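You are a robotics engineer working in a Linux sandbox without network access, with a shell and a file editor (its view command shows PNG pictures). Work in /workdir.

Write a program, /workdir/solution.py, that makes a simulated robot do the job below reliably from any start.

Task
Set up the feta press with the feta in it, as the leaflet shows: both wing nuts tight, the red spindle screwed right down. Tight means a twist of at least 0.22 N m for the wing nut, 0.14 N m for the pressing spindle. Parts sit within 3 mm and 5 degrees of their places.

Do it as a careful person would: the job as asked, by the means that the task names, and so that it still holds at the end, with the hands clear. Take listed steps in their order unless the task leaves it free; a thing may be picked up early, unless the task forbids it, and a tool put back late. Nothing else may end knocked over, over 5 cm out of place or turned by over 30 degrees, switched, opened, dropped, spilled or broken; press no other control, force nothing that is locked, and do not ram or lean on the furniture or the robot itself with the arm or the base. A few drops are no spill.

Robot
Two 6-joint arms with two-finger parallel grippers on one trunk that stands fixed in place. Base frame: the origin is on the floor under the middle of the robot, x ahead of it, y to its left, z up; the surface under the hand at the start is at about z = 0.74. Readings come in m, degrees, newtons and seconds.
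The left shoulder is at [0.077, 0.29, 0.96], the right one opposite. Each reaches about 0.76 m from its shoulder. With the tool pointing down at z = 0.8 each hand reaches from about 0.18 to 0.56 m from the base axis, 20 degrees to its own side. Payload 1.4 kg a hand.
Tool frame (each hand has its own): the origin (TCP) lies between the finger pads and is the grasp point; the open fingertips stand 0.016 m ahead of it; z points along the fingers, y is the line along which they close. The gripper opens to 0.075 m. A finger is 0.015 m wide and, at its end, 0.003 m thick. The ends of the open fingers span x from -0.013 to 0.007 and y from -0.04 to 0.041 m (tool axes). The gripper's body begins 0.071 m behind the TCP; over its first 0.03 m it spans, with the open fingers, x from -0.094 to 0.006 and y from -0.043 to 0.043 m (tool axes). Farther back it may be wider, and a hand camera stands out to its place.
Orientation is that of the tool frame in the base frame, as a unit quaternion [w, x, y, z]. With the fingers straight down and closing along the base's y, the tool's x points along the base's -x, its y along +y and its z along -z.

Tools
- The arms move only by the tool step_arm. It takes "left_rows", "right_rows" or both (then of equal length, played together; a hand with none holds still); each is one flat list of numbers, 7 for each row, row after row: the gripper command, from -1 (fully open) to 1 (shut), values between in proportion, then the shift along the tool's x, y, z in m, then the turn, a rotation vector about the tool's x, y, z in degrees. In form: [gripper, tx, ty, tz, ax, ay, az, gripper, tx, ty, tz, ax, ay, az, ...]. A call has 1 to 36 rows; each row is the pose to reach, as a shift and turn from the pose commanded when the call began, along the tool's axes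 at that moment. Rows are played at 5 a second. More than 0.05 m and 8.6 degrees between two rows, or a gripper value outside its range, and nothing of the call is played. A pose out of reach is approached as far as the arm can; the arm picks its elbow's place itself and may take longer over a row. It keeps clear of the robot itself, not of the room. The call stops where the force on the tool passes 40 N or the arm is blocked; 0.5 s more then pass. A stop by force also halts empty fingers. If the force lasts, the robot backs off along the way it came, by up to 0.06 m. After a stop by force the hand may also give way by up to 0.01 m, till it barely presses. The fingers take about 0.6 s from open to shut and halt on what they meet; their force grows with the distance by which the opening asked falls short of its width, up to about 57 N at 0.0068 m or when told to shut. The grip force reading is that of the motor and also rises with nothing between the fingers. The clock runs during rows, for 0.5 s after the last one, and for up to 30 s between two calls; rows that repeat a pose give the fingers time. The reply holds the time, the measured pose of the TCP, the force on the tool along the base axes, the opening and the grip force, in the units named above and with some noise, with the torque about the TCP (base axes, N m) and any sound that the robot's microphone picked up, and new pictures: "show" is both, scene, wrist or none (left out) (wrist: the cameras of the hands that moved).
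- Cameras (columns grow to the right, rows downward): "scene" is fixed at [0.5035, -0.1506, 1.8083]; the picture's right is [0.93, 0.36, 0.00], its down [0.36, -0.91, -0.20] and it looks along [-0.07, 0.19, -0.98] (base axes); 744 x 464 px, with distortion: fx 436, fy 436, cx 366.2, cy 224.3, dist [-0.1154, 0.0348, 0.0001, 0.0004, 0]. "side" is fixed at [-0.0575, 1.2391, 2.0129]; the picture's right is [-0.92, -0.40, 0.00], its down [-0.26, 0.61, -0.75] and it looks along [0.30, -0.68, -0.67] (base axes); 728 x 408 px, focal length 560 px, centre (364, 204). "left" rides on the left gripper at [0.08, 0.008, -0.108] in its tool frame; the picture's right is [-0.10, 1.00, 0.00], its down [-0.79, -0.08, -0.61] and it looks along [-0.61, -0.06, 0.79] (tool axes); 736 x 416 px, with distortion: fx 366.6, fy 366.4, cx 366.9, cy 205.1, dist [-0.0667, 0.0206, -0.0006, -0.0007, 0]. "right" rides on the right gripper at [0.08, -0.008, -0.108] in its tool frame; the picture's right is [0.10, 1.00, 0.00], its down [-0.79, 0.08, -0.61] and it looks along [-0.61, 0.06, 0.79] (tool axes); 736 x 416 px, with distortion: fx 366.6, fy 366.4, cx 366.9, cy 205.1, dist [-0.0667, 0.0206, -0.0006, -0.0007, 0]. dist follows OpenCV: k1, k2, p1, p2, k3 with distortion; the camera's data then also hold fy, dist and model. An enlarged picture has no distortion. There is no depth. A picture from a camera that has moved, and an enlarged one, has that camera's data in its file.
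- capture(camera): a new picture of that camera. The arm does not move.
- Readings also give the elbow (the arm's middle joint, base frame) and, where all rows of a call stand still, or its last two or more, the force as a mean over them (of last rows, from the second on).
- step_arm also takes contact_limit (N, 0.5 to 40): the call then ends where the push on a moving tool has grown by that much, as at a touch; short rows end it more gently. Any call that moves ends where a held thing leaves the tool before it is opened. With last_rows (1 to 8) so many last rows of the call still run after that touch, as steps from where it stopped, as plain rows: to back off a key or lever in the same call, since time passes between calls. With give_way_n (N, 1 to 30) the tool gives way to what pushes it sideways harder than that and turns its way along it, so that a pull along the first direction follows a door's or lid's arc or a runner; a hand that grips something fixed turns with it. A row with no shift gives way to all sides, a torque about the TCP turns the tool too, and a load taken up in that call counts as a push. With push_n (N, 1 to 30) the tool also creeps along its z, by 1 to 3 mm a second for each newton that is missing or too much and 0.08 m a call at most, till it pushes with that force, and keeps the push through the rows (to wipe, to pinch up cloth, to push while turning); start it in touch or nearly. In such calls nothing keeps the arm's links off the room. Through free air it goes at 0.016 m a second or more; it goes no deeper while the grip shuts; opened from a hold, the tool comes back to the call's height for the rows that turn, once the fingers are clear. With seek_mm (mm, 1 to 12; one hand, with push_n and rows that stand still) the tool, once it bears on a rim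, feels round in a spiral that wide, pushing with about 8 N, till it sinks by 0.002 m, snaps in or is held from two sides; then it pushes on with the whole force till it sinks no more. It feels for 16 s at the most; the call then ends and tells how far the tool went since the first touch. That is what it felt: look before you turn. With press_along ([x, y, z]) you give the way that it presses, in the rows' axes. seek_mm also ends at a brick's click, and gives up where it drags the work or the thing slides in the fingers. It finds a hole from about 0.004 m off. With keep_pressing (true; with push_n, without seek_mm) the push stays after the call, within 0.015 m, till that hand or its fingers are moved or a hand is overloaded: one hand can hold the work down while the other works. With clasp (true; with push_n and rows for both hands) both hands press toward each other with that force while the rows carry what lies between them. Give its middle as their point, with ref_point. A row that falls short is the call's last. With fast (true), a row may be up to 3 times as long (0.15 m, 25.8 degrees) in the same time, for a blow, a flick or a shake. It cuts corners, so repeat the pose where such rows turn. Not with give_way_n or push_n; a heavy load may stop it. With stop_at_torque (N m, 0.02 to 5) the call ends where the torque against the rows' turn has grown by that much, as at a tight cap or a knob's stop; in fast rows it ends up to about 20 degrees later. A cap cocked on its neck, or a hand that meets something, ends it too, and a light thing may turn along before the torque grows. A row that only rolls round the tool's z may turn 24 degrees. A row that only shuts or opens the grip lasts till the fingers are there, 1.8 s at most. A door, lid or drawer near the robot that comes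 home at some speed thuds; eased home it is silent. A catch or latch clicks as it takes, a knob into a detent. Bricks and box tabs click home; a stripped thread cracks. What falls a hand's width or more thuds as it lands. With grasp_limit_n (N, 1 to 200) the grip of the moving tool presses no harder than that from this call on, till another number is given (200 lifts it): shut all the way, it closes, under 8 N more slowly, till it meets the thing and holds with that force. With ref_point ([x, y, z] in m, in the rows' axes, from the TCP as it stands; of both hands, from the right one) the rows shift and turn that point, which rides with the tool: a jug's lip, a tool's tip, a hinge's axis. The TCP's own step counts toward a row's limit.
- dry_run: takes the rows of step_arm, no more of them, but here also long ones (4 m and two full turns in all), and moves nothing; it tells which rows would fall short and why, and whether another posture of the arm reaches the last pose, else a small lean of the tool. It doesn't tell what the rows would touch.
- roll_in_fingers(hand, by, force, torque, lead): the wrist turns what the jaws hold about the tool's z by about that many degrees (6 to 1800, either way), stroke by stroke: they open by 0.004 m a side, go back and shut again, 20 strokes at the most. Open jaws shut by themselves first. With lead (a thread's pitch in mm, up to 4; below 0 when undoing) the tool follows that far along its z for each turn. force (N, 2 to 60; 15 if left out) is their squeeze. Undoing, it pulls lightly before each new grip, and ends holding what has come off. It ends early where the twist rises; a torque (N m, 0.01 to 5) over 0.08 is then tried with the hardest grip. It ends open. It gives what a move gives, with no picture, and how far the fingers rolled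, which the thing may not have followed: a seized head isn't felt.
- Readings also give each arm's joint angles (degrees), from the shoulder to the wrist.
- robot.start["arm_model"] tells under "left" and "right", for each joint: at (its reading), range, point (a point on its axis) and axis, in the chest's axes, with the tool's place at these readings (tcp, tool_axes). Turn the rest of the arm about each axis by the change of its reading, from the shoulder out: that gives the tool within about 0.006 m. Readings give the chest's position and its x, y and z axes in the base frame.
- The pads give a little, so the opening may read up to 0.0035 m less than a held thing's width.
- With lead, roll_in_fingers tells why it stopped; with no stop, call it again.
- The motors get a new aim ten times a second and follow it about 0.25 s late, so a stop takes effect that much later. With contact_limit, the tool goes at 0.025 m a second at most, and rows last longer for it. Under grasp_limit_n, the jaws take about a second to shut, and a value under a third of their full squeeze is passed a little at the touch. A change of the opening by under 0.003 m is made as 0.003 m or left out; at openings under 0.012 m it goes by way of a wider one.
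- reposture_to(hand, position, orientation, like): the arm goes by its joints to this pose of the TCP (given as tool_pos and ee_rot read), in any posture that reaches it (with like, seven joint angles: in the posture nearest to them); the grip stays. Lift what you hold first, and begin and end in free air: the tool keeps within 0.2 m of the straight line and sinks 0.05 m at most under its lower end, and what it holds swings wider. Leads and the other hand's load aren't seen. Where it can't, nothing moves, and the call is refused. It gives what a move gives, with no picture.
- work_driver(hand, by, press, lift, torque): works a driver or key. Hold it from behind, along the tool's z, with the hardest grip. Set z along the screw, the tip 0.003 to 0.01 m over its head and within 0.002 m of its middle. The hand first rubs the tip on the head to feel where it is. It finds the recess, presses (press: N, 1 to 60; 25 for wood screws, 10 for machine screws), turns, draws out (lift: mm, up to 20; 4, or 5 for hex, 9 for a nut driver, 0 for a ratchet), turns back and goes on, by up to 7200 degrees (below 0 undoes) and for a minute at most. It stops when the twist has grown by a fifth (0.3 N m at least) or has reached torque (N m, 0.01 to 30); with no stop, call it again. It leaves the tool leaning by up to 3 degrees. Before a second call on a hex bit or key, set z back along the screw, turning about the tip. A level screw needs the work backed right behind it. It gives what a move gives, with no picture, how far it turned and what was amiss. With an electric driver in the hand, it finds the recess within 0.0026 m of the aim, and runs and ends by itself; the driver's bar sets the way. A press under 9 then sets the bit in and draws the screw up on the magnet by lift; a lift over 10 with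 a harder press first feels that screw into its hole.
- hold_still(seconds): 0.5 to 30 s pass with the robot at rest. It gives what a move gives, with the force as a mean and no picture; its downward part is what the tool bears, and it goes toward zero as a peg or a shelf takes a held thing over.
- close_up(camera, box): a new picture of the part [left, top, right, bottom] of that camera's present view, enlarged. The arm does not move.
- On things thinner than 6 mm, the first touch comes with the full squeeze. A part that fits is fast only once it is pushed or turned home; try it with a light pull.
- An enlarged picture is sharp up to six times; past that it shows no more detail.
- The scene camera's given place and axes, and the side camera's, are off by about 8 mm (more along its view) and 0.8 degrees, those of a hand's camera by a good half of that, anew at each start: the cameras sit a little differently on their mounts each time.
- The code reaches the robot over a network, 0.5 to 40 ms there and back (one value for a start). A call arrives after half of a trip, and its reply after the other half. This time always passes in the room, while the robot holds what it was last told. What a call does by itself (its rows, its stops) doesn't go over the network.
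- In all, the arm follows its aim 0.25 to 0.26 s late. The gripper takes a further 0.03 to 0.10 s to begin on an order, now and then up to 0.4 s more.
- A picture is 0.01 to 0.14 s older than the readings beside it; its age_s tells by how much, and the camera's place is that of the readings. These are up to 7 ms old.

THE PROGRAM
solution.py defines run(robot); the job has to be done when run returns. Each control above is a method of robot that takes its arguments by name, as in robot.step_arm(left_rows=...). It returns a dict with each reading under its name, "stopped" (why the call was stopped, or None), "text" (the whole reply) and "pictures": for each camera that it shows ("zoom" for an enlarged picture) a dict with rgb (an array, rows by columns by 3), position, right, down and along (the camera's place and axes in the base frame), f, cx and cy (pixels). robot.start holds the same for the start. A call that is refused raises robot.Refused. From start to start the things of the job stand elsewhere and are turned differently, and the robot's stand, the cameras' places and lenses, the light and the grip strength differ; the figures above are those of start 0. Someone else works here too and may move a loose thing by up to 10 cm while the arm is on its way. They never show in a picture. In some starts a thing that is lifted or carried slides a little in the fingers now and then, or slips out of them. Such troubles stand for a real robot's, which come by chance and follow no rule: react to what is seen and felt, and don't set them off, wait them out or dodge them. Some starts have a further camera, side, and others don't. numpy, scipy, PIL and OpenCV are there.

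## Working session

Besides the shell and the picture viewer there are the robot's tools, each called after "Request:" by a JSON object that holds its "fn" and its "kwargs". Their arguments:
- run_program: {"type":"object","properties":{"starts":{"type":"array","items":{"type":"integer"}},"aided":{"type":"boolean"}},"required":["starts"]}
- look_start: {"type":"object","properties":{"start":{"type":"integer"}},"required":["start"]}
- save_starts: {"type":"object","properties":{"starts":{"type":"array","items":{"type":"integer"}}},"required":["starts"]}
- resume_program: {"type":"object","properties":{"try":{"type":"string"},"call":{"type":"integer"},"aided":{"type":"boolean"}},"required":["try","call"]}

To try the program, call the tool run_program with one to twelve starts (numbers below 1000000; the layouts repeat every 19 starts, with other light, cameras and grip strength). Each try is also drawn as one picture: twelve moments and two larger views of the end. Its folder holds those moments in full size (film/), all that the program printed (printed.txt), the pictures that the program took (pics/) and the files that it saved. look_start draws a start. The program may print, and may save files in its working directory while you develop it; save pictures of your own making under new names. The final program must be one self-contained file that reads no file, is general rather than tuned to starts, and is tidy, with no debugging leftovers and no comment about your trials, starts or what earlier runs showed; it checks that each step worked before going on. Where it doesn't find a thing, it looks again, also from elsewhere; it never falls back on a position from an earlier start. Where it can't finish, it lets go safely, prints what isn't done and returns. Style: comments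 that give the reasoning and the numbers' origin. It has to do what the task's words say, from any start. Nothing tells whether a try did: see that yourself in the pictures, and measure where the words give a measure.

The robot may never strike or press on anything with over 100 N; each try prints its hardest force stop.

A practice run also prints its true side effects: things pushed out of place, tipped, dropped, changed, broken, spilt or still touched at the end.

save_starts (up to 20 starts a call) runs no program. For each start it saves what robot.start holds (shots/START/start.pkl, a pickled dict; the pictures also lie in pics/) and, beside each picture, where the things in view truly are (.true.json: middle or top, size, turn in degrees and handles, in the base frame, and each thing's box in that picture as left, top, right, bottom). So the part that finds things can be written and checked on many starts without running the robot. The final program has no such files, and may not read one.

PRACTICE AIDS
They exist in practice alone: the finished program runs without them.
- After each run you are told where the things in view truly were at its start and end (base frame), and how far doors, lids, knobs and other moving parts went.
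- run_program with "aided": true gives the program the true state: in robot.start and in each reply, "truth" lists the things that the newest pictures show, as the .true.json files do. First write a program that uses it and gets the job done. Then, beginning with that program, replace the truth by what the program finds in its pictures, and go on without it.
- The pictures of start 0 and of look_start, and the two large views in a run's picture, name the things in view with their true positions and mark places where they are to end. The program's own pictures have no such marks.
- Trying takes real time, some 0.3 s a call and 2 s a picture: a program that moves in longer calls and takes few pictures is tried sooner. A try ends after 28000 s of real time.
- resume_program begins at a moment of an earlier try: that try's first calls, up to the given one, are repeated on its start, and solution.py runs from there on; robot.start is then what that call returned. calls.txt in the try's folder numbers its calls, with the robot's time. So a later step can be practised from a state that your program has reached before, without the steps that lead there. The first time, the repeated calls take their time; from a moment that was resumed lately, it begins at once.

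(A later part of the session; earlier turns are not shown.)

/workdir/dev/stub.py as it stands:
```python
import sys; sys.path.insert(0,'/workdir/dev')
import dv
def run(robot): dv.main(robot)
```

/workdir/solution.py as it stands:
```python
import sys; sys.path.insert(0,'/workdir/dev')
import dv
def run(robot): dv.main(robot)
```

Request:
{"fn": "run_program", "kwargs": {"starts": [57,58,60,63,66,67,70,71,73,74], "aided": true}}

```text
start 57: the program ran to its end; ended at 1467 s after 840 calls; force stops 0; side effects: none; picture: runs/035_start57/film.png
truly, at the start (base frame, m): press base middle [0.544, 0.073, 0.807], turned 174.0 degrees; drip tray middle [0.62, 0.324, 0.761], turned -80.0 degrees; drain plate middle [0.5, 0.304, 0.766], turned -80.0 degrees; cheese mould middle [0.36, 0.324, 0.779], turned 87.0 degrees; feta block middle [0.544, -0.147, 0.772], turned -89.0 degrees; pressing plate middle [0.381, -0.139, 0.767], turned 13.0 degrees; cross bar middle [0.63, -0.196, 0.769], turned -89.0 degrees; spacer tube middle [0.439, 0.425, 0.795], turned -80.0 degrees; spacer tube middle [0.538, 0.442, 0.795], turned -80.0 degrees; wing nut middle [0.472, -0.279, 0.76], turned 38.0 degrees; wing nut middle [0.408, -0.292, 0.76], turned 7.0 degrees; pressing spindle middle [0.571, -0.251, 0.783], turned -123.0 degrees; green prep board middle [0.51, -0.197, 0.757], turned -89.0 degrees; white prep board middle [0.504, 0.34, 0.753], turned -80.0 degrees
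truly, at the end (base frame, m): press base middle [0.388, 0.116, 0.807], turned -175.0 degrees; drip tray middle [0.388, 0.117, 0.773], turned 5.0 degrees; drain plate middle [0.388, 0.116, 0.782], turned 5.0 degrees; cheese mould middle [0.389, 0.116, 0.801], turned -175.0 degrees; feta block middle [0.389, 0.118, 0.794], turned -174.0 degrees; pressing plate middle [0.39, 0.116, 0.829], turned -175.0 degrees; cross bar middle [0.387, 0.116, 0.857], turned -175.0 degrees; spacer tube middle [0.476, 0.124, 0.807], turned -47.0 degrees; spacer tube middle [0.301, 0.108, 0.807], turned -132.0 degrees; wing nut middle [0.476, 0.124, 0.875], turned -96.0 degrees; wing nut middle [0.3, 0.109, 0.875], turned -141.0 degrees; pressing spindle middle [0.387, 0.116, 0.876], turned -81.0 degrees
DONE real 2749 cpu 310 rss 240 ['273:there is no way to bring bar to its place', '275:there is no way to bring bar to its place', '362:nut lies otherwise than planned', '521:nut lies otherwise than planned']

start 58: the program ran to its end; ended at 1420 s after 907 calls; force stops 0; side effects: none; picture: runs/035_start58/film.png
truly, at the start (base frame, m): press base middle [0.513, 0.056, 0.807], turned -3.0 degrees; drip tray middle [0.626, 0.288, 0.761], turned -73.0 degrees; drain plate middle [0.486, 0.323, 0.766], turned -90.0 degrees; cheese mould middle [0.358, 0.337, 0.779], turned 115.0 degrees; feta block middle [0.57, -0.147, 0.772], turned -92.0 degrees; pressing plate middle [0.445, -0.123, 0.767], turned 102.0 degrees; cross bar middle [0.654, -0.2, 0.769], turned -92.0 degrees; spacer tube middle [0.446, 0.453, 0.795], turned -90.0 degrees; spacer tube middle [0.546, 0.453, 0.795], turned -90.0 degrees; wing nut middle [0.487, -0.293, 0.76], turned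 158.0 degrees; wing nut middle [0.393, -0.272, 0.76], turned -96.0 degrees; pressing spindle middle [0.572, -0.267, 0.783], turned -92.0 degrees; green prep board middle [0.534, -0.196, 0.757], turned -92.0 degrees; white prep board middle [0.496, 0.358, 0.753], turned -90.0 degrees
truly, at the end (base frame, m): press base middle [0.43, 0.083, 0.807], turned 62.0 degrees; drip tray middle [0.431, 0.084, 0.773], turned -117.0 degrees; drain plate middle [0.43, 0.084, 0.782], turned 62.0 degrees; cheese mould middle [0.43, 0.083, 0.801], turned -118.0 degrees; feta block middle [0.431, 0.081, 0.794], turned -118.0 degrees; pressing plate middle [0.429, 0.083, 0.829], turned 62.0 degrees; cross bar middle [0.431, 0.083, 0.857], turned -117.0 degrees; spacer tube middle [0.389, 0.005, 0.807], turned -116.0 degrees; spacer tube middle [0.471, 0.16, 0.807], turned 93.0 degrees; wing nut middle [0.471, 0.161, 0.875], turned 171.0 degrees; wing nut middle [0.39, 0.005, 0.875], turned -98.0 degrees; pressing spindle middle [0.431, 0.083, 0.876], turned -52.0 degrees
DONE real 2607 cpu 200 rss 306 ['388:nut lies otherwise than planned', '572:nut lies otherwise than planned']

start 60: the program ran to its end; ended at 1207 s after 813 calls; force stops 0; side effects: none; picture: runs/035_start60/film.png
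truly, at the start (base frame, m): press base middle [0.449, 0.161, 0.807], turned 47.0 degrees; drip tray middle [0.581, 0.439, 0.761], turned -87.0 degrees; drain plate middle [0.459, 0.434, 0.766], turned -87.0 degrees; cheese mould middle [0.338, 0.4, 0.779], turned 49.0 degrees; feta block middle [0.45, -0.046, 0.772], turned -165.0 degrees; pressing plate middle [0.298, -0.089, 0.767], turned -105.0 degrees; cross bar middle [0.565, -0.126, 0.769], turned -84.0 degrees; spacer tube middle [0.413, 0.562, 0.795], turned -87.0 degrees; spacer tube middle [0.513, 0.566, 0.795], turned -87.0 degrees; wing nut middle [0.42, -0.195, 0.76], turned -154.0 degrees; wing nut middle [0.328, -0.179, 0.76], turned 18.0 degrees; pressing spindle middle [0.492, -0.204, 0.783], turned -84.0 degrees; green prep board middle [0.445, -0.139, 0.757], turned -84.0 degrees; white prep board middle [0.467, 0.469, 0.753], turned -87.0 degrees; feta press leaflet middle [0.752, 0.103, 0.873], turned -88.0 degrees
truly, at the end (base frame, m): press base middle [0.452, 0.161, 0.807], turned 44.0 degrees; drip tray middle [0.452, 0.16, 0.773], turned -136.0 degrees; drain plate middle [0.452, 0.16, 0.782], turned -136.0 degrees; cheese mould middle [0.452, 0.16, 0.801], turned 44.0 degrees; feta block middle [0.452, 0.159, 0.794], turned -135.0 degrees; pressing plate middle [0.453, 0.159, 0.829], turned -136.0 degrees; cross bar middle [0.451, 0.16, 0.857], turned 44.0 degrees; spacer tube middle [0.388, 0.099, 0.807], turned -46.0 degrees; spacer tube middle [0.514, 0.222, 0.807], turned -103.0 degrees; wing nut middle [0.389, 0.099, 0.875], turned -131.0 degrees; wing nut middle [0.515, 0.222, 0.875], turned 19.0 degrees; pressing spindle middle [0.451, 0.16, 0.876], turned 16.0 degrees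; white prep board middle [0.467, 0.469, 0.753], turned -87.0 degrees
DONE real 2226 cpu 144 rss 309 ['339:nut lies otherwise than planned', '532:nut lies otherwise than planned']

start 63: the program ran to its end; ended at 1375 s after 885 calls; force stops 0; side effects: none; picture: runs/035_start63/film.png
truly, at the start (base frame, m): press base middle [0.555, 0.138, 0.807], turned -179.0 degrees; drip tray middle [0.644, 0.363, 0.761], turned -90.0 degrees; drain plate middle [0.515, 0.304, 0.766], turned -96.0 degrees; cheese mould middle [0.379, 0.426, 0.779], turned 104.0 degrees; feta block middle [0.538, -0.104, 0.772], turned -89.0 degrees; pressing plate middle [0.399, -0.047, 0.767], turned -65.0 degrees; cross bar middle [0.624, -0.153, 0.769], turned -89.0 degrees; spacer tube middle [0.482, 0.493, 0.795], turned -90.0 degrees; spacer tube middle [0.582, 0.493, 0.795], turned -90.0 degrees; wing nut middle [0.452, -0.169, 0.76], turned 138.0 degrees; wing nut middle [0.435, -0.249, 0.76], turned -88.0 degrees; pressing spindle middle [0.545, -0.224, 0.783], turned -89.0 degrees; white prep board middle [0.532, 0.398, 0.753], turned -90.0 degrees; green prep board middle [0.504, -0.155, 0.757], turned -89.0 degrees
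truly, at the end (base frame, m): press base middle [0.396, 0.163, 0.807], turned 178.0 degrees; drip tray middle [0.395, 0.163, 0.773], turned 178.0 degrees; drain plate middle [0.397, 0.163, 0.782], turned 178.0 degrees; cheese mould middle [0.397, 0.162, 0.801], turned -2.0 degrees; feta block middle [0.397, 0.161, 0.794], turned -2.0 degrees; pressing plate middle [0.397, 0.163, 0.829], turned 178.0 degrees; cross bar middle [0.396, 0.163, 0.857], turned -2.0 degrees; spacer tube middle [0.309, 0.165, 0.807], turned -151.0 degrees; spacer tube middle [0.484, 0.16, 0.807], turned -60.0 degrees; wing nut middle [0.484, 0.16, 0.875], turned -177.0 degrees; wing nut middle [0.308, 0.165, 0.875], turned -133.0 degrees; pressing spindle middle [0.396, 0.163, 0.876], turned -29.0 degrees
DONE real 2474 cpu 186 rss 269 ['380:nut lies otherwise than planned', '601:nut lies otherwise than planned']

start 66: the program ran to its end; ended at 635 s after 316 calls; force stops 0; side effects: none; picture: runs/035_start66/film.png
truly, at the start (base frame, m): press base middle [0.536, 0.152, 0.807], turned 9.0 degrees; drip tray middle [0.657, 0.479, 0.761], turned 125.0 degrees; drain plate middle [0.494, 0.395, 0.766], turned -90.0 degrees; cheese mould middle [0.372, 0.355, 0.779], turned -22.0 degrees; feta block middle [0.459, -0.05, 0.772], turned -134.0 degrees; pressing plate middle [0.373, -0.216, 0.767], turned 79.0 degrees; cross bar middle [0.619, -0.104, 0.769], turned -90.0 degrees; spacer tube middle [0.454, 0.525, 0.795], turned -90.0 degrees; spacer tube middle [0.554, 0.524, 0.795], turned -90.0 degrees; wing nut middle [0.459, -0.173, 0.763], turned -90.0 degrees; wing nut middle [0.36, -0.108, 0.76], turned 148.0 degrees; pressing spindle middle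 [0.533, -0.207, 0.773], turned -113.0 degrees; green prep board middle [0.499, -0.104, 0.757], turned -90.0 degrees; white prep board middle [0.504, 0.429, 0.753], turned -90.0 degrees
truly, at the end (base frame, m): press base middle [0.39, 0.168, 0.807], turned -6.0 degrees; drip tray middle [0.389, 0.169, 0.773], turned 174.0 degrees; drain plate middle [0.39, 0.168, 0.782], turned 174.0 degrees; cheese mould middle [0.389, 0.168, 0.801], turned -6.0 degrees; feta block middle [0.387, 0.169, 0.794], turned -6.0 degrees; pressing plate middle [0.373, -0.216, 0.767], turned 79.0 degrees; cross bar middle [0.619, -0.104, 0.769], turned -90.0 degrees; spacer tube middle [0.454, 0.525, 0.795], turned -90.0 degrees; spacer tube middle [0.554, 0.524, 0.795], turned -90.0 degrees; wing nut middle [0.459, -0.173, 0.763], turned -90.0 degrees; wing nut middle [0.362, -0.109, 0.76], turned 148.0 degrees; pressing spindle middle [0.533, -0.207, 0.773], turned -113.0 degrees
GAVE UP ('feta', 0) there is no way to bring the feta to its place
real 1271 cpu 280 rss 288 ['80:tray lies otherwise than planned', "85:tray isn't where it was", '273:feta sits 0.9 mm aside, -9.7 mm high and 4', '276:there is no way to bring feta to its place', '279:there is no way to bring feta to its place', '282:there is no way to bring feta to its place', '285:there is no way to bring feta to its place', '288:there is no way to bring feta to its place', '291:there is no way to bring feta to its place', '294:there is no way to bring feta to its place', '297:there is no way to bring feta to its place', '300:there is no way to bring feta to its place', '303:there is no way to bring feta to its place', '306:there is no way to bring feta to its place', '309:there is no way to bring feta to its place', '312:there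 is no way to bring feta to its place']

start 67: the program ran to its end; ended at 1372 s after 854 calls; force stops 0; side effects: none; picture: runs/035_start67/film.png
truly, at the start (base frame, m): press base middle [0.499, 0.029, 0.807], turned -7.0 degrees; drip tray middle [0.566, 0.244, 0.761], turned -100.0 degrees; drain plate middle [0.445, 0.265, 0.766], turned -100.0 degrees; cheese mould middle [0.319, 0.203, 0.779], turned -84.0 degrees; feta block middle [0.495, -0.195, 0.772], turned -81.0 degrees; pressing plate middle [0.37, -0.187, 0.767], turned -50.0 degrees; cross bar middle [0.587, -0.231, 0.769], turned -81.0 degrees; spacer tube middle [0.428, 0.399, 0.795], turned -100.0 degrees; spacer tube middle [0.526, 0.383, 0.795], turned -100.0 degrees; wing nut middle [0.422, -0.353, 0.76], turned 121.0 degrees; wing nut middle [0.397, -0.305, 0.76], turned 14.0 degrees; pressing spindle middle [0.49, -0.314, 0.773], turned 7.0 degrees; green prep board middle [0.468, -0.25, 0.757], turned -81.0 degrees; white prep board middle [0.461, 0.298, 0.753], turned -100.0 degrees; red lead middle [0.606, -0.51, 0.743]
truly, at the end (base frame, m): press base middle [0.341, 0.066, 0.807], turned 1.0 degrees; drip tray middle [0.341, 0.066, 0.773], turned 1.0 degrees; drain plate middle [0.34, 0.065, 0.782], turned 0.0 degrees; cheese mould middle [0.339, 0.065, 0.801], turned 1.0 degrees; feta block middle [0.338, 0.064, 0.794], turned 1.0 degrees; pressing plate middle [0.339, 0.066, 0.829], turned -179.0 degrees; cross bar middle [0.34, 0.066, 0.857], turned 1.0 degrees; spacer tube middle [0.429, 0.067, 0.807], turned -7.0 degrees; spacer tube middle [0.253, 0.065, 0.807], turned 21.0 degrees; wing nut middle [0.253, 0.065, 0.875], turned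 -100.0 degrees; wing nut middle [0.429, 0.067, 0.875], turned -39.0 degrees; pressing spindle middle [0.34, 0.066, 0.876], turned -27.0 degrees
DONE real 2550 cpu 204 rss 278 ['309:nut lies otherwise than planned', '542:nut lies otherwise than planned', '556:nut has slipped']

start 70: the program ran to its end; ended at 548 s after 265 calls; force stops 0; side effects: none; picture: runs/035_start70/film.png
truly, at the start (base frame, m): press base middle [0.452, 0.199, 0.807], turned -170.0 degrees; drip tray middle [0.593, 0.486, 0.761], turned 91.0 degrees; drain plate middle [0.439, 0.385, 0.766], turned 91.0 degrees; cheese mould middle [0.316, 0.53, 0.779], turned 74.0 degrees; feta block middle [0.492, -0.005, 0.772], turned -90.0 degrees; pressing plate middle [0.297, 0.041, 0.767], turned -73.0 degrees; cross bar middle [0.577, -0.055, 0.769], turned -90.0 degrees; spacer tube middle [0.428, 0.606, 0.795], turned -96.0 degrees; spacer tube middle [0.527, 0.596, 0.795], turned -96.0 degrees; wing nut middle [0.425, -0.052, 0.76], turned -115.0 degrees; wing nut middle [0.325, -0.046, 0.76], turned -43.0 degrees; pressing spindle middle [0.446, -0.154, 0.773], turned -93.0 degrees; green prep board middle [0.457, -0.055, 0.757], turned -90.0 degrees; white prep board middle [0.468, 0.507, 0.753], turned -96.0 degrees
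truly, at the end (base frame, m): press base middle [0.386, 0.189, 0.807], turned -173.0 degrees; drip tray middle [0.387, 0.189, 0.773], turned 7.0 degrees; drain plate middle [0.385, 0.188, 0.782], turned 7.0 degrees; cheese mould middle [0.384, 0.188, 0.801], turned 7.0 degrees; feta block middle [0.384, 0.188, 0.818], turned 7.0 degrees; pressing plate middle [0.297, 0.041, 0.767], turned -73.0 degrees; cross bar middle [0.577, -0.055, 0.769], turned -90.0 degrees; spacer tube middle [0.428, 0.606, 0.795], turned -96.0 degrees; spacer tube middle [0.527, 0.596, 0.795], turned -96.0 degrees; wing nut middle [0.426, -0.05, 0.76], turned -115.0 degrees; wing nut middle [0.324, -0.044, 0.76], turned -43.0 degrees; pressing spindle middle [0.446, -0.154, 0.773], turned -93.0 degrees
GAVE UP ('feta', 0) there is no way to bring the feta to its place
real 1161 cpu 283 rss 221 ["219:feta isn't where it was put", '225:there is no way to bring feta to its place', '228:there is no way to bring feta to its place', '231:there is no way to bring feta to its place', '234:there is no way to bring feta to its place', '237:there is no way to bring feta to its place', '240:there is no way to bring feta to its place', '243:there is no way to bring feta to its place', '246:there is no way to bring feta to its place', '249:there is no way to bring feta to its place', '252:there is no way to bring feta to its place', '255:there is no way to bring feta to its place', '258:there is no way to bring feta to its place', '261:there is no way to bring feta to its place']

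start 71: the program ran to its end; ended at 1739 s after 1063 calls; force stops 0; side effects: none; picture: runs/035_start71/film.png
truly, at the start (base frame, m): press base middle [0.507, 0.08, 0.807], turned -24.0 degrees; drip tray middle [0.614, 0.296, 0.761], turned -102.0 degrees; drain plate middle [0.495, 0.321, 0.766], turned -102.0 degrees; cheese mould middle [0.369, 0.335, 0.779], turned 105.0 degrees; feta block middle [0.304, -0.283, 0.76], turned -76.0 degrees; pressing plate middle [0.329, -0.127, 0.767], turned 57.0 degrees; cross bar middle [0.615, -0.199, 0.769], turned -82.0 degrees; spacer tube middle [0.482, 0.456, 0.795], turned -102.0 degrees; spacer tube middle [0.58, 0.436, 0.795], turned -102.0 degrees; wing nut middle [0.506, -0.196, 0.76], turned 83.0 degrees; wing nut middle [0.399, -0.255, 0.76], turned 169.0 degrees; pressing spindle middle [0.562, -0.304, 0.773], turned 108.0 degrees; green prep board middle [0.496, -0.215, 0.757], turned -82.0 degrees; white prep board middle [0.511, 0.353, 0.753], turned -102.0 degrees
truly, at the end (base frame, m): press base middle [0.413, 0.14, 0.807], turned -6.0 degrees; drip tray middle [0.412, 0.139, 0.773], turned 175.0 degrees; drain plate middle [0.411, 0.138, 0.782], turned 175.0 degrees; cheese mould middle [0.41, 0.137, 0.801], turned 175.0 degrees; feta block middle [0.408, 0.135, 0.794], turned -5.0 degrees; pressing plate middle [0.409, 0.136, 0.829], turned -5.0 degrees; cross bar middle [0.413, 0.14, 0.857], turned -6.0 degrees; spacer tube middle [0.501, 0.132, 0.807], turned -135.0 degrees; spacer tube middle [0.326, 0.148, 0.807], turned -166.0 degrees; wing nut middle [0.501, 0.131, 0.875], turned -165.0 degrees; wing nut middle [0.326, 0.148, 0.875], turned -1.0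 degrees; pressing spindle middle [0.413, 0.14, 0.876], turned 117.0 degrees
DONE real 3287 cpu 275 rss 269 ['308:bar lies otherwise than planned', '310:there is no way to bring bar to its place', '366:nut lies otherwise than planned', '541:nut lies otherwise than planned', "730:nut doesn't find its thread"]

start 73: the program ran to its end; ended at 2420 s after 1496 calls; force stops 0; side effects: none; picture: runs/035_start73/film.png
truly, at the start (base frame, m): press base middle [0.54, 0.135, 0.807], turned 180.0 degrees; drip tray middle [0.654, 0.421, 0.761], turned -4.0 degrees; drain plate middle [0.478, 0.367, 0.766], turned -89.0 degrees; cheese mould middle [0.348, 0.47, 0.779], turned 170.0 degrees; feta block middle [0.559, -0.09, 0.772], turned -101.0 degrees; pressing plate middle [0.428, -0.033, 0.767], turned 149.0 degrees; cross bar middle [0.633, -0.155, 0.769], turned -101.0 degrees; spacer tube middle [0.435, 0.496, 0.795], turned -89.0 degrees; spacer tube middle [0.535, 0.498, 0.795], turned -89.0 degrees; wing nut middle [0.448, -0.2, 0.76], turned 35.0 degrees; wing nut middle [0.394, -0.18, 0.763], turned -101.0 degrees; pressing spindle middle [0.511, -0.232, 0.773], turned -110.0 degrees; white prep board middle [0.487, 0.402, 0.753], turned -89.0 degrees; red lead middle [0.656, -0.41, 0.743]; green prep board middle [0.515, -0.132, 0.757], turned -101.0 degrees
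truly, at the end (base frame, m): press base middle [0.392, 0.166, 0.807], turned -180.0 degrees; drip tray middle [0.392, 0.166, 0.773], turned 0.0 degrees; drain plate middle [0.392, 0.167, 0.782], turned -179.0 degrees; cheese mould middle [0.392, 0.166, 0.801], turned -179.0 degrees; feta block middle [0.391, 0.165, 0.794], turned -179.0 degrees; pressing plate middle [0.392, 0.167, 0.829], turned -179.0 degrees; cross bar middle [0.393, 0.166, 0.857], turned 0.0 degrees; spacer tube middle [0.304, 0.165, 0.807], turned -83.0 degrees; spacer tube middle [0.48, 0.166, 0.807], turned -103.0 degrees; wing nut middle [0.48, 0.166, 0.875], turned -114.0 degrees; wing nut middle [0.304, 0.166, 0.883], turned 108.0 degrees; pressing spindle middle [0.511, -0.232, 0.773], turned -110.0 degrees
GAVE UP ('nut', -1) the nut isn't to be found
real 3820 cpu 485 rss 319 ["285:feta isn't in fingers as it was", '320:feta has slipped', '350:feta has slipped', '398:feta has slipped', "420:feta isn't where it was", '467:feta has slipped', '656:bar has slipped', '757:nut lies otherwise than planned', '782:nut has slipped', '806:nut lies otherwise than planned', '854:fingers missed nut', "857:nut isn't where it was", '1024:nut has slipped', "1052:nut isn't where it was", "1087:nut isn't where it was", "1111:nut isn't where it was", "1155:nut isn't to be found", "1199:nut isn't to be found", "1243:nut isn't to be found", "1287:nut isn't to be found", "1331:nut isn't to be found", "1375:nut isn't to be found", "1419:nut isn't to be found", "1440:nut isn't where it was", '1446:there is no way to bring nut to its place', "1448:nut isn't where it was"]

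start 74: the program ran to its end; ended at 1509 s after 1011 calls; force stops 0; side effects: none; picture: runs/035_start74/film.png
truly, at the start (base frame, m): press base middle [0.45, 0.025, 0.807], turned -94.0 degrees; drip tray middle [0.559, 0.322, 0.761], turned -76.0 degrees; drain plate middle [0.395, 0.268, 0.766], turned 89.0 degrees; cheese mould middle [0.256, 0.385, 0.779], turned -123.0 degrees; feta block middle [0.268, -0.234, 0.772], turned 82.0 degrees; pressing plate middle [0.409, -0.195, 0.767], turned 20.0 degrees; cross bar middle [0.547, -0.243, 0.769], turned -87.0 degrees; spacer tube middle [0.349, 0.377, 0.795], turned -91.0 degrees; spacer tube middle [0.449, 0.376, 0.795], turned -91.0 degrees; wing nut middle [0.385, -0.346, 0.76], turned 51.0 degrees; wing nut middle [0.354, -0.293, 0.76], turned 31.0 degrees; pressing spindle middle [0.471, -0.317, 0.783], turned -87.0 degrees; green prep board middle [0.427, -0.25, 0.757], turned -87.0 degrees; white prep board middle [0.398, 0.282, 0.753], turned -91.0 degrees; red lead middle [0.556, -0.51, 0.743]; feta press leaflet middle [0.715, 0.001, 0.873], turned -89.0 degrees
truly, at the end (base frame, m): press base middle [0.453, 0.026, 0.807], turned -97.0 degrees; drip tray middle [0.453, 0.027, 0.773], turned -97.0 degrees; drain plate middle [0.452, 0.027, 0.782], turned 84.0 degrees; cheese mould middle [0.453, 0.027, 0.801], turned 83.0 degrees; feta block middle [0.451, 0.025, 0.794], turned 83.0 degrees; pressing plate middle [0.453, 0.026, 0.829], turned -97.0 degrees; cross bar middle [0.452, 0.027, 0.857], turned -97.0 degrees; spacer tube middle [0.463, 0.114, 0.807], turned -78.0 degrees; spacer tube middle [0.442, -0.061, 0.807], turned -121.0 degrees; wing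 nut middle [0.463, 0.114, 0.875], turned 89.0 degrees; wing nut middle [0.442, -0.061, 0.875], turned 118.0 degrees; pressing spindle middle [0.452, 0.027, 0.876], turned -18.0 degrees
DONE real 2656 cpu 226 rss 239 ['213:feta sits 6.8 mm aside, -8.6 mm high and 7', '217:there is no way to bring feta to its place', '220:there is no way to bring feta to its place', '384:nut lies otherwise than planned', '618:nut lies otherwise than planned', '850:arm was stopped on its way']
```

```bash
cd /workdir
cat dev/lg; dev/lg 035_start70 196 226 230 | grep -v "route rows\|steer miss"
```

```text
#!/bin/bash
# lg run from to  : compact view of a log by call number
grep -v "joints allow a turn about the tool's z of: \[[-0-9., ]*\]$" /workdir/runs/$1/log.txt | awk -v a=${2:-0} -v b=${3:-99999} '($1+0>=a && $1+0<=b) || $1 !~ /^[0-9]+$/' | sed -e 's/  */ /g' -e 's/\[ /[/g' -e 's/ \]/]/g' -e 's/ sd \[.*//' | cut -c1-${4:-210}
 196 278.4 step l 3 p [493.6 11. 818.6] q [-28 61 50 59 -28 60] w69.5 g0 F [-0.3, 0.3, 1.3] M [0.03, -0.01, -0.03] 
 197 278.4 see spindle left f366 True [0.69 0.97 n236] d [-0.6 0.9 -0.7 0.1 0. 0.6]
 197 278.4 see feta left f366 True [0.87 1.00 n119] [0.87 1.00 n119] d [-1.5 -0.3 -0.2 0. 0.1 0.1]
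 198 279.6 step l 2 p [491.8 8.9 811.5] q [-28 61 51 58 -28 60] w69.5 g0 F [-1.3, 0.6, 0.1] M [0.01, 0.0, -0.04] 
 199 281.1 step l 2 {'contact_limit': 5} p [492.4 -2.5 794.2] q [-29 65 49 56 -28 58] w69.5 g0 F [-0.4, 0.5, -0.4] M [0.0, 0.03, -0.03] 
 200 282.0 step l 2 p [491.5 -1.9 792.9] q [-29 64 50 56 -28 58] w69.5 g0 F [1.2, 0.0, 0.4] M [0.01, 0.03, 0.01] 
 201 282.9 step l 2 p [492.1 -1.8 793.2] q [-29 64 50 56 -28 58] w69.5 g0 F [-0.7, 0.3, 0.0] M [-0.02, 0.0, -0.04] 
 202 284.6 step l 1 {'grasp_limit_n': 5} p [492.5 -1.7 794.8] q [-29 64 50 56 -28 58] w54.5 g5 F [0.51, 0.15, 0.29] M [0.02, -0.04, 0.0] 
 203 285.6 step l 2 p [489.4 0.2 815.2] q [-29 62 48 60 -28 58] w54.5 g4 F [0.3, 0.8, -2.9] M [-0.01, -0.02, 0.0] 
 204 285.6 see feta left f366 True [0.85 0.99 n120] [0.85 0.99 n120] d [-0.7 -2. -0. -0.3 0.4 -0.3]
 204 285.6 taken [-1.3 -0.7 0.9 0.5 -0.4 0.]
 204 285.6 leg feta left grasp [6.8 -0.3 42.7] z [-0.49, -0.01, -0.87] y [0.0, -1.0, 0.01] direct cpu 0.0
 204 285.6 >> hover left 
 205 289.9 step l 17 p [293.1 101.6 930.1] q [-43 2 116 48 20 -44] w54.5 g4 F [0.54, -0.72, -1.87] M [0.0, 0.05, -0.01] 
 206 289.9 see mould left f366 True [0.85 0.96 n227] [0.85 0.96 n227] d [-1. 1.4 1.1 0.1 0.1 0.1]
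 206 289.9 see base left f366 True [0.75 0.71 n143] d [-0.4 -0.2 0.3 0. 0. -0.1]
 206 289.9 see drain left f366 True [0.78 0.82 n133] d [0.1 0.1 0.2 -0.2 0.1 -0.1]
 206 289.9 see bar left f366 True [0.77 0.69 n357] d [0.1 0. -0.1 0. -0.1 0.]
 206 289.9 see feta left f366 True [0.80 0.98 n122] [0.79 0.98 n122] d [0. 0. -0.2 -0. 0. -0.]
 206 289.9 aim [-85.2 -87.3 111.8 -0.3 0.1 -0.9] stray 122.7 infingers [-1.2 -0.7 1. 0.5 -0.3 0.1]
 207 292.5 step l 8 p [375.2 191.4 931.5] q [-21 6 112 43 13 -25] w54.5 g4 F [-0.89, 0.64, -2.83] M [0.05, 0.06, 0.02] 
 208 292.5 see base left f366 True [0.80 1.00 n77] [0.80 1.00 n77] d [-2.3 -0.4 -0. -0. 0.2 0.]
 208 292.5 see bar left f366 True [0.77 0.74 n469] d [-1.5 -0.4 -1.2 0. 0.2 -0.1]
 208 292.5 see feta left f366 True [0.81 0.99 n123] [0.81 0.99 n123] d [0.1 0. -0. -0. 0. 0.1]
 208 292.5 aim [-2.5 3.9 114. 0. 0.1 1.3] stray 5.9 infingers [-1.3 -0.7 1. 0.5 -0.3 -0.]
 208 292.5 >> insert left 
 208 292.5 >> line_up left 
 209 294.0 step l 3 p [382.1 185.4 880.7] q [-21 11 119 30 12 -24] w54.5 g5 F [-1.1, 1.0, -2.5] M [0.0, 0.01, 0.01] 
 210 294.9 step l 2 p [378.3 187.1 878.2] q [-21 10 120 30 12 -24] w54.5 g5 F [1.2, -0.6, -1.6] M [0.0, 0.04, 0.01] 
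 211 295.8 step l 2 p [378. 188.4 880.] q [-21 10 120 30 12 -24] w54.5 g4 F [0.9, -0.6, -2.3] M [0.01, 0.01, 0.0] 
 212 296.7 step l 2 p [379.2 187.7 880.3] q [-21 10 120 30 12 -24] w54.5 g4 F [-1.0, 0.9, -3.7] M [-0.02, 0.02, 0.0] 
 213 296.7 see base left f366 True [0.79 1.00 n112] [0.77 1.00 n114] d [-0.7 0.2 -0.2 0. -0.1 0.]
 213 296.7 see bar left f366 True [0.76 0.74 n464] d [0.2 0.4 -0.2 -0. -0. 0.1]
 213 296.7 see feta left f366 True [0.78 0.98 n120] [0.78 0.98 n120] d [-0.1 0. -0. 0. 0.1 0.]
 213 296.7 aim [1.5 -0.2 63.1 -0.1 -0. -0.1] stray 1.6 infingers [-1.2 -0.7 1. 0.5 -0.2 0.]
 214 298.1 step l 2 p [377.7 187.4 879.1] q [-21 10 120 30 12 -24] w54.5 g4 F [0.7, 0.6, -1.4] M [0.05, 0.02, -0.03] 
 215 298.1 see base left f366 True [0.78 1.00 n118] [0.79 1.00 n118] d [-0.2 0.4 0.1 -0. -0. 0.1]
 215 298.1 see mould left f366 True [0.80 1.00 n45] d [-0. -0.1 0.1 0. 0.1 0.1]
 215 298.1 see feta left f366 True [0.79 0.99 n120] [0.79 0.99 n120] d [0. 0. 0.1 0.1 -0. 0.]
 215 298.1 aim [-0.2 -0.7 61.6 -0.1 0.1 -0.] stray 0.7 infingers [-1.3 -0.6 1. 0.4 -0.3 0.]
 216 300.4 step l 2 {'contact_limit': 3} p [381. 186.4 848.7] q [-21 14 124 22 12 -24] w54.2 g5 F [0.7, 1.0, -0.5] M [0.01, 0.05, -0.04] 
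 216 300.4 >> release left 
 217 301.3 step l 1 p [380.8 186.1 847.7] q [-21 14 124 22 13 -24] w61.2 g0 F [-0.29, 0.38, 0.0] M [-0.03, 0.02, -0.02] 
 218 302.2 step l 2 p [361.5 182.8 883.1] q [-23 6 123 30 13 -26] w61.2 g0 F [-0.4, -0.2, -0.7] M [0.02, -0.03, 0.01] 
 219 302.2 see mould left f366 True [0.70 0.88 n243] [0.70 0.88 n243] d [-1.2 -0.2 0.2 0.1 -0.1 -0.]
 219 302.2 see base left f366 True [0.74 0.87 n208] d [0.2 0.5 0. 0.1 -0.1 -0.]
 219 302.2 see bar left f366 True [0.77 0.75 n497] d [0.1 0.6 -0.6 0.1 0. 0.1]
 219 302.2 see feta left f366 False [0.38 0.99 n45] [0.44 1.00 n46] d [-0. -0. 0. 0. -0. 0.]
 219 302.2 !! release the feta isn't where it was put
 219 302.2 !! stack the feta isn't where it was put
 219 302.2 TROUBLE the feta isn't where it was put
 219 302.2 >> recover 
 219 302.2 >> find_on_press feta
 220 308.5 step l 27 p [378.3 225.2 951.5] q [8 20 98 73 -31 -80] w61.2 g0 F [-1.02, -0.28, -0.12] M [-0.01, 0.03, 0.01] 
 221 308.5 see base left f366 True [0.81 0.98 n628] [0.81 0.98 n628] d [0.2 0.7 -0. 0. 0. -0.1]
 221 308.5 see mould left f366 True [0.81 0.81 n204] d [-0.5 -0.2 -0.3 0. -0.1 0.]
 221 308.5 see tray left f366 True [0.83 0.80 n303] d [0.2 0.2 0.1 0.1 0. -0.1]
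 221 308.5 see drain left f366 True [0.67 0.83 n94] d [0. -0. -0.1 -0. -0. 0.]
 221 308.5 see feta left f366 True [0.53 0.97 n95] [0.80 0.96 n124] d [-12.6 -2.6 26.3 -4.2 34.5 -0.2]
 222 308.5 see feta left f948 True [0.83 0.92 n124] d [0. 0. 1.1 -0.1 0.2 0.]
 222 308.5 >> stack feta 
 223 319.8 step l 19 p [359.6 193.6 922.4] q [-17 27 86 74 -2 -2] w61.2 g0 F [-0.8, 0.46, -0.43] M [-0.02, 0.0, -0.01] 
 224 319.8 see base left f366 True [0.73 0.91 n376] d [1.5 -0.1 -0.4 -0.1 0. -0.3]
 224 319.8 see green board left f366 True [0.86 0.98 n106] d [-0.2 -0.5 -0.3 0. 0.1 0.1]
 224 319.8 see feta left f366 True [0.83 0.97 n104] [0.82 0.97 n108] d [-0.9 0.5 1.8 1. -0.2 0.1]
 225 319.8 see feta left f760 True [0.83 0.99 n102] d [-0. -0.2 -0. -0.3 -0.2 -0.]
 225 319.8 !! stack there is no way to bring the feta to its place
 225 319.8 TROUBLE there is no way to bring the feta to its place
 225 319.8 >> recover 
 225 319.8 >> stack feta 
 226 334.7 step l 4 p [360. 196.9 923.4] q [-17 27 86 74 -2 -1] w61.2 g0 F [-0.96, 0.37, -0.12] M [-0.02, 0.01, 0.01] 
```

```bash
cd /workdir; cat dev/src/p60*.py
```

```text
# --------------------------------------------------------------------------------------
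# Room for the gripper: a map of heights, widened by three margins
# --------------------------------------------------------------------------------------
MARGINS = np.array([1.5, 4.5, 9]) * MM  # for fingertips, fingers and everything farther back


def probes_of(shape, spacing):
    """Points that leave no wider gap on the surface, so that no rod can pass between them."""
    points = np.vstack([shape.points, shape.cloud])
    kept, away = [], np.full(len(points), np.inf)
    while away.max() > spacing:
        kept.append(away.argmax())
        away = np.minimum(away, np.linalg.norm(points - points[kept[-1]], axis=1))
    return points[kept]


FINGER_PROBES, PALM_PROBES = np.vstack([FINGERS[1].points[FINGERS[1].points[:, 2] > 0], probes_of(FINGERS[1], 7.5 * MM)]), probes_of(PALM, 11 * MM)
PROBES = np.vstack([FINGER_PROBES, FINGER_PROBES * [1, -1, 1], PALM_PROBES]).astype("f4")
PROBE_SIDE = np.repeat([1, -1, 0], [len(FINGER_PROBES), len(FINGER_PROBES), len(PALM_PROBES)]).astype("f4")
PROBE_LEVEL = np.digitize(-PROBES[:, 2], [5 * MM, 35 * MM])
# The robot's own shoulder beam, arm bases and mast.
TRUNK = Shape([(block((-76, 168), (-440, 440), (810, 852)), "black"), (cylinder(50, 850, 1500), "black")] +
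              [(cylinder(65, 850, 1000, (60, y)), "black") for y in (-300, 300)], step=200)


class Relief:
    CORNER, CELL, CELLS = np.array([-0.05, -0.7]), 1.5 * MM, (700, 1000)

    def __init__(self, world, without=()):
        self.height = np.full(self.CELLS, TABLE, "f4")
        self.add(TRUNK, np.eye(4))
        for thing in world.things:
            if thing not in without and not isinstance(thing.parent, Arm):
                self.add(thing.shape, thing.T)
        discs = [cv2.getStructuringElement(cv2.MORPH_ELLIPSE, (2 * round(m / self.CELL) + 1,) * 2) for m in MARGINS]
        self.widened = np.array([cv2.dilate(self.height, disc) + m for disc, m in zip(discs, MARGINS)], "f4")

    def add(self, shape, T):
        for corners, planes in zip(shape.corners, shape.planes):
            corners, normals = apply(T, corners), planes[:, :3] @ T[:3, :3].T
            cells = (corners[:, :2] - self.CORNER) / self.CELL
            low, high = np.clip([cells.min(0), cells.max(0) + 2], 0, self.CELLS).astype(int)
            if (high > low).all():
                inside = np.zeros(high - low, "u1")
                cv2.fillConvexPoly(inside, cv2.convexHull(np.round((cells - low)[:, ::-1] * 16).astype("i4")), 1, shift=4)
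                x, y = (self.CORNER[k] + self.CELL * np.arange(low[k], high[k]) for k in (0, 1))
                top = np.full(high - low, corners[:, 2].max())
                for n, d in zip(normals, planes[:, 3] - normals @ T[:3, 3]):
                    if n[2] > 0.3:
                        top = np.minimum(top, -(d + n[0] * x[:, None] + n[1] * y) / n[2])
                part = self.height[low[0]:high[0], low[1]:high[1]]
                part[:] = np.where(inside, np.maximum(part, top), part)

    def cells(self, points):
        at = np.clip(((points[..., :2] - self.CORNER.astype("f4")) / self.CELL + 0.5).astype("i4"), 0, np.array(self.CELLS, "i4") - 1)
        return at[..., 0] * self.CELLS[1] + at[..., 1]

    def lack(self, points, level):
        """How far the points (last axis but one) would have to rise to be clear; below zero they are."""
        return (self.widened.take(self.cells(points) + level * self.height.size) - points[..., 2]).max(-1)

    def gripper_lack(self, tools, widths, level=PROBE_LEVEL):
        tools = tools.astype("f4")
        points = PROBES @ tools[:, :3, :3].transpose(0, 2, 1) + tools[:, None, :3, 3]
        points += (np.reshape(widths, (-1, 1)).astype("f4") / 2 * PROBE_SIDE)[..., None] * tools[:, None, :3, 1]
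        return self.lack(points, level)


# --------------------------------------------------------------------------------------
# Grasps
# --------------------------------------------------------------------------------------
def around(step=15):
    return [rot(Z, a) @ X for a in range(0, 180, step)]


# For each kind: middle of the pinch (mm), closing axis, width (mm), how far the tips go past it (mm), cost.
PINCHES = {
    "base": [((x, 0, 45), axis, 8, 6, 0) for x in (-88, 88) for axis in around()],
    "tray": [((x, y, 12), Y, 2.6, 6, abs(x) / 50) for x in (-22, 0, 22) for y in (-46, 46)] +
            [((x, y, 12), X, 2.6, 6, 0.6 + abs(y) / 50) for x in (-68.6, 68.6) for y in (-24, 0, 24)],
    "drain": [((x, y, z), X, 7.9, 6, abs(y) / 20 + (z > 18) * 0.4) for x in (-60.5, 60.5) for y in (-5, 0, 5) for z in (17, 21)] +
             [((x, 0, 20), Y, 28, 6, 0) for x in (-60, 60)],
    "mould": [((0, 0, 44), Y, 66, 8, 0)] + [((0, y, 46), Y, 3.5, 8, 0.4) for y in (-31.2, 31.2)] +
             [((x, y, 46), X, 3.5, 8, 0.8 + abs(y) / 50) for x in (-53.7, 53.7) for y in (-14, 0, 14)],
    "feta": [((0, 0, 33), Y, 55, 5, 0)],
    "plate": [((0, 0, 23), axis, 25.8, 6, 0) for axis in around()],
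    "tube": [((0, 0, 75), axis, 17.8, 7, 0) for axis in around()] + [((0, 0, z), X, 17.8, 2.5, 0.5) for z in (75, 55)],
    # Squeezed across its diagonal, the bar can be reached by a leaning tool, though it sits less firmly.
    "bar": [((x, 0, 9), rot(X, a) @ Y, 32 * np.cos(a * DEG) + 13.8 * np.sin(abs(a) * DEG), 6 + abs(a) / 8, abs(x) / 40 + abs(a) / 14)
            for x in (-28, -14, 0, 14, 28) for a in (-32, -24, -12, 0, 12, 24, 32)],
    # By its wing tips (aslant if it has rolled onto one of them), or by its hub.
    "nut": [((0, 0, 16.5), rot(Z, a) @ X, 41.6 - abs(a) / 18, 4, 0.2 + abs(a) / 40) for a in (-18, 0, 18)] + [((0, 0, 8), Y, 17, 5, 0)],
    "spindle": [((0, 0, 56), axis, 42.3, 7, 0) for axis in around(60) @ rot(Z, 30)] +
               [((0, 0, 56), axis, 47, 7, 0.4) for axis in around(60)] + [((0, 0, 31), axis, 10.8, 7, 0.3) for axis in around(30)],
}
SQUEEZE = {"feta": 5, "base": 20, "bar": 60, "drain": 60}  # N; the feta would keep a dent from about 7 N on
WIDE, NARROW = 14 * MM, 7 * MM  # by how much the jaws stand open beyond the pinch
BACK_OFF, LIFT, HOVER = 40 * MM, 26 * MM, 7 * MM  # LIFT clears the pegs, cradles and holder
REGRIP = 1.5  # the cost of putting a thing down on the way; leaning the tool by 50 degrees costs 1


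def opened(width, by):
    """Under 12 mm the jaws would go by way of a wider opening."""
    return np.clip(width + by, 12.5 * MM, OPEN)


def clears(tool, opening, cloud, margin):
    """Whether the fingers keep the margin from all points, and the palm 5 mm."""
    return all(part.depth(apply(inv(where), cloud)).max() < -(5 * MM if part is PALM else margin) for part, where in gripper(tool, min(opening, OPEN)))


@functools.cache
def grasps_of(kind):
    """Tool poses in a thing's frame, each pinch from all sides and either way round; their widths and costs."""
    rows, cloud = [], SHAPES[kind].cloud
    for at, axis, width, past, cost in PINCHES[kind]:
        for y, lean in itertools.product((axis, -np.asarray(axis)), np.arange(-105, 106, 7.5 if kind == "nut" else 15)):
            z = rot(y, lean) @ unit(-Z + y * y[2])
            T = pose(np.array(at) * MM + (past - 16) * MM * z, np.c_[np.cross(y, z), y, z])
            if all(clears(T, width * MM + by, cloud, 0.8 * MM) for by in (NARROW / 2, WIDE)):
                rows.append((T, width * MM, cost))
    return [np.array(column) for column in zip(*rows)]


def moved(tools, up=0.0, back=0.0):
    tools = tools.copy()
    tools[..., :3, 3] -= back * tools[..., :3, 2]
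    tools[..., 2, 3] += up
    return tools


def strain(arm, tools, rise):
    """The cost of working at these tool poses, of backing off from them and of rising by rise. A camera
    that looks far from straight down sees little of what lies under the fingers."""
    room = np.min([leeway(arm.aims(T)) for T in (tools, moved(tools, up=rise), moved(tools, back=BACK_OFF))], 0)
    lean, gaze = (np.arccos(np.clip(-tools[..., 2, :3] @ way, -1, 1)) / DEG for way in (Z, arm.camera.local[:3, 2]))
    return np.where(room > 0, np.maximum(1 - room / 12, 0) ** 2 * 1.5 + (lean / 50) ** 2 + (np.maximum(gaze - 45, 0) / 35) ** 2, np.inf)


def way_in(relief, tools, openings):
    """By how much the gripper would have to rise to come clear along its own axis to each pose."""
    return np.max([relief.gripper_lack(moved(tools, back=back), openings) for back in (0, BACK_OFF / 2, BACK_OFF)], 0)


def take_costs(arm, relief, tools, widths, costs):
    """Adds to the costs that of taking hold at each tool pose."""
    costs = costs + strain(arm, tools, LIFT)
    k = np.flatnonzero(np.isfinite(costs))
    for by, allowed, extra in [(WIDE, 0, 0.7), (NARROW, 0, 2), (NARROW, MARGINS[0], np.inf)]:
        k = k[way_in(relief, tools[k], opened(widths[k], by)) > allowed]
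        costs[k] += extra
    return costs


def put_costs(arm, relief, tools, widths, costs, seat, spare=MARGINS[0]):
    """Adds to the costs that of letting go at each tool pose, or as far above it as the seat allows."""
    arrivals = [leeway(arm.aims(leant(arm.hand, moved(tools, up=seat.clear), lean))) > 0 for lean in (0, 8, 16)]
    costs = costs + strain(arm, tools, seat.entry + 2 * HOVER) + np.select(arrivals, [0, 0.3, 1], np.inf)
    k = np.flatnonzero(np.isfinite(costs))
    lack = way_in(relief, tools[k], opened(widths[k], NARROW)).clip(0)
    costs[k] += np.where(lack <= seat.fall + spare, lack / 0.02 + 2 * (lack > seat.fall), np.inf)
    return costs


class Seat:
    """Where a thing is to be let go on another (None: in the room). entry: how far above that it meets
    what guides it; fall: from how far above that it may be let go if the fingers lack room; within:
    how far off to the side it may end; suits: adds costs for the grasps that won't do; ends: where it
    comes to rest, if it is let go tipped."""

    def __init__(self, on, local, entry=0.0, fall=0.0, within=np.inf, suits=None, ends=None):
        self.on, self.local, self.entry, self.fall, self.within, self.suits = on, local, entry, fall, within, suits
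        self.ends = local if ends is None else ends

    @property
    def T(self):
        return self.local if self.on is None else self.on.T @ self.local

    @property
    def clear(self):
        """How high above the seat a load arrives: on the press, over its rods, in case it has been moved."""
        return max(self.entry + 25 * MM, TABLE + ROD_TOP + 12 * MM - self.T[2, 3] if self.on else 0)


def free_seats(world, relief, kind, near, count):
    """Level places on and between the boards where the kind can be put down for a new grip; the
    nearer to the points near, the more of them. A nut rights itself from a tip of up to 44 degrees."""
    rng, shape = np.random.default_rng(), SHAPES[kind]
    boards = np.array([board.T[:2, 3] for board in world.all("green board", "white board")] or [near[0][:2]])
    low, high = boards.min(0) - (0.17, 0.12), boards.max(0) + (0.17, 0.12)
    low[0] = max(low[0], world.edge + 0.03)
    ways = [(rest, 0) for rest, _ in RESTS[kind][:1]] + [(UPRIGHT, tip) for tip in ([-24, -12, 12, 24] if kind == "nut" else [])]
    seats = []
    for _ in range(40 * count):
        at = near[rng.integers(len(near))][:2] + rng.normal(size=2) * rng.uniform(0.04, 0.2)
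        (rest, tip), turn = ways[rng.integers(len(ways))], rot(Z, rng.uniform(0, 360))
        points = np.r_[at, 0] + (shape.cloud - shape.middle) @ (turn @ rest).T
        heights = relief.height.take(relief.cells(np.vstack([points + 10 * MM * way for way in (X, -X, Y, -Y)])))
        if np.ptp(heights) < 2 * MM and heights[0] < TABLE + 1.5 * BOARD and ((points[:, :2] > low) & (points[:, :2] < high)).all():
            rests = pose(np.r_[at, heights.mean() - points[:, 2].min()] - turn @ rest @ shape.middle, turn @ rest)
            edge = pose(-np.sign(tip) * HUB * Y)
            frail = kind in ("feta", "tube") or (kind == "nut" and rest is UPRIGHT)  # would dent or topple
            fall = 2 if frail else 15 if kind == "bar" else 8  # mm; a slanting finger ends 12 mm below the bar
            seats.append(Seat(None, rests @ edge @ pose(R=rot(X, tip)) @ inv(edge), fall=fall * MM, ends=rests))
            if len(seats) == count:
                break
    return seats


def next_leg(world, thing, seats, known=()):
    """The arm, grasp and seat of the first leg of the best way to bring a thing to one of the seats.
    Where one grip can't do it well, the way leads over one or two places on the table, new or known."""
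    arms, (grasps, widths, own) = list(world.arms.values()), grasps_of(thing.kind)
    relief, holder = Relief(world, [thing]), thing.parent if thing.parent in arms else None
    for tried in thing.tried:  # what has failed once may well fail again
        own = own + 0.6 * (np.linalg.norm((grasps - tried)[:, :3, 2:] * [1, 30], axis=(1, 2)) < 0.4) * (np.abs(grasps[:, :3, 1] @ tried[:3, 1]) > 0.93)
    if holder:
        grasps, widths, own = np.vstack([grasps, [inv(thing.local)]]), np.r_[widths, holder.width], np.r_[own, np.inf]

    def taking(T, among):
        return np.array([take_costs(arm, relief, T @ grasps, widths, np.where(ok, own, np.inf)) for arm, ok in zip(arms, among)])

    def putting(seat, among):
        return np.array([put_costs(arm, relief, seat.T @ grasps, widths, np.where(ok, 0.0, np.inf) + (seat.suits(arm, seat, grasps) if seat.suits else 0), seat)
                         for arm, ok in zip(arms, among)])

    every = np.ones((2, len(grasps)), bool)
    first, last = taking(thing.T, every & (not holder)), np.array([putting(seat, every) for seat in seats])
    if holder:
        first[arms.index(holder), -1] = 0
    totals, stops = first + last, list(seats)
    for twice in (False, True):
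        if totals.min() < (2 * REGRIP + 5 if twice else REGRIP + 1.5):
            break
        places = free_seats(world, relief, thing.kind, [thing.T[:3, 3], seats[0].T[:3, 3]], 300) + list(known)
        if not places:
            break
        down = np.array([putting(place, twice | np.isfinite(first)) for place in places]) + REGRIP
        up = np.array([taking(place.ends, twice | np.isfinite(last).any(0)) for place in places])
        onward = (up + last.min(0)).min((1, 2))
        if twice:
            onward = (up + (down + onward[:, None, None]).min(0)).min((1, 2))
        totals, stops = np.concatenate([totals, first + down + onward[:, None, None]]), stops + places
    if not np.isfinite(totals.min()):
        return None
    stop, arm, k = np.unravel_index(totals.argmin(), totals.shape)
    return arms[arm], grasps[k], widths[k], stops[stop]
```

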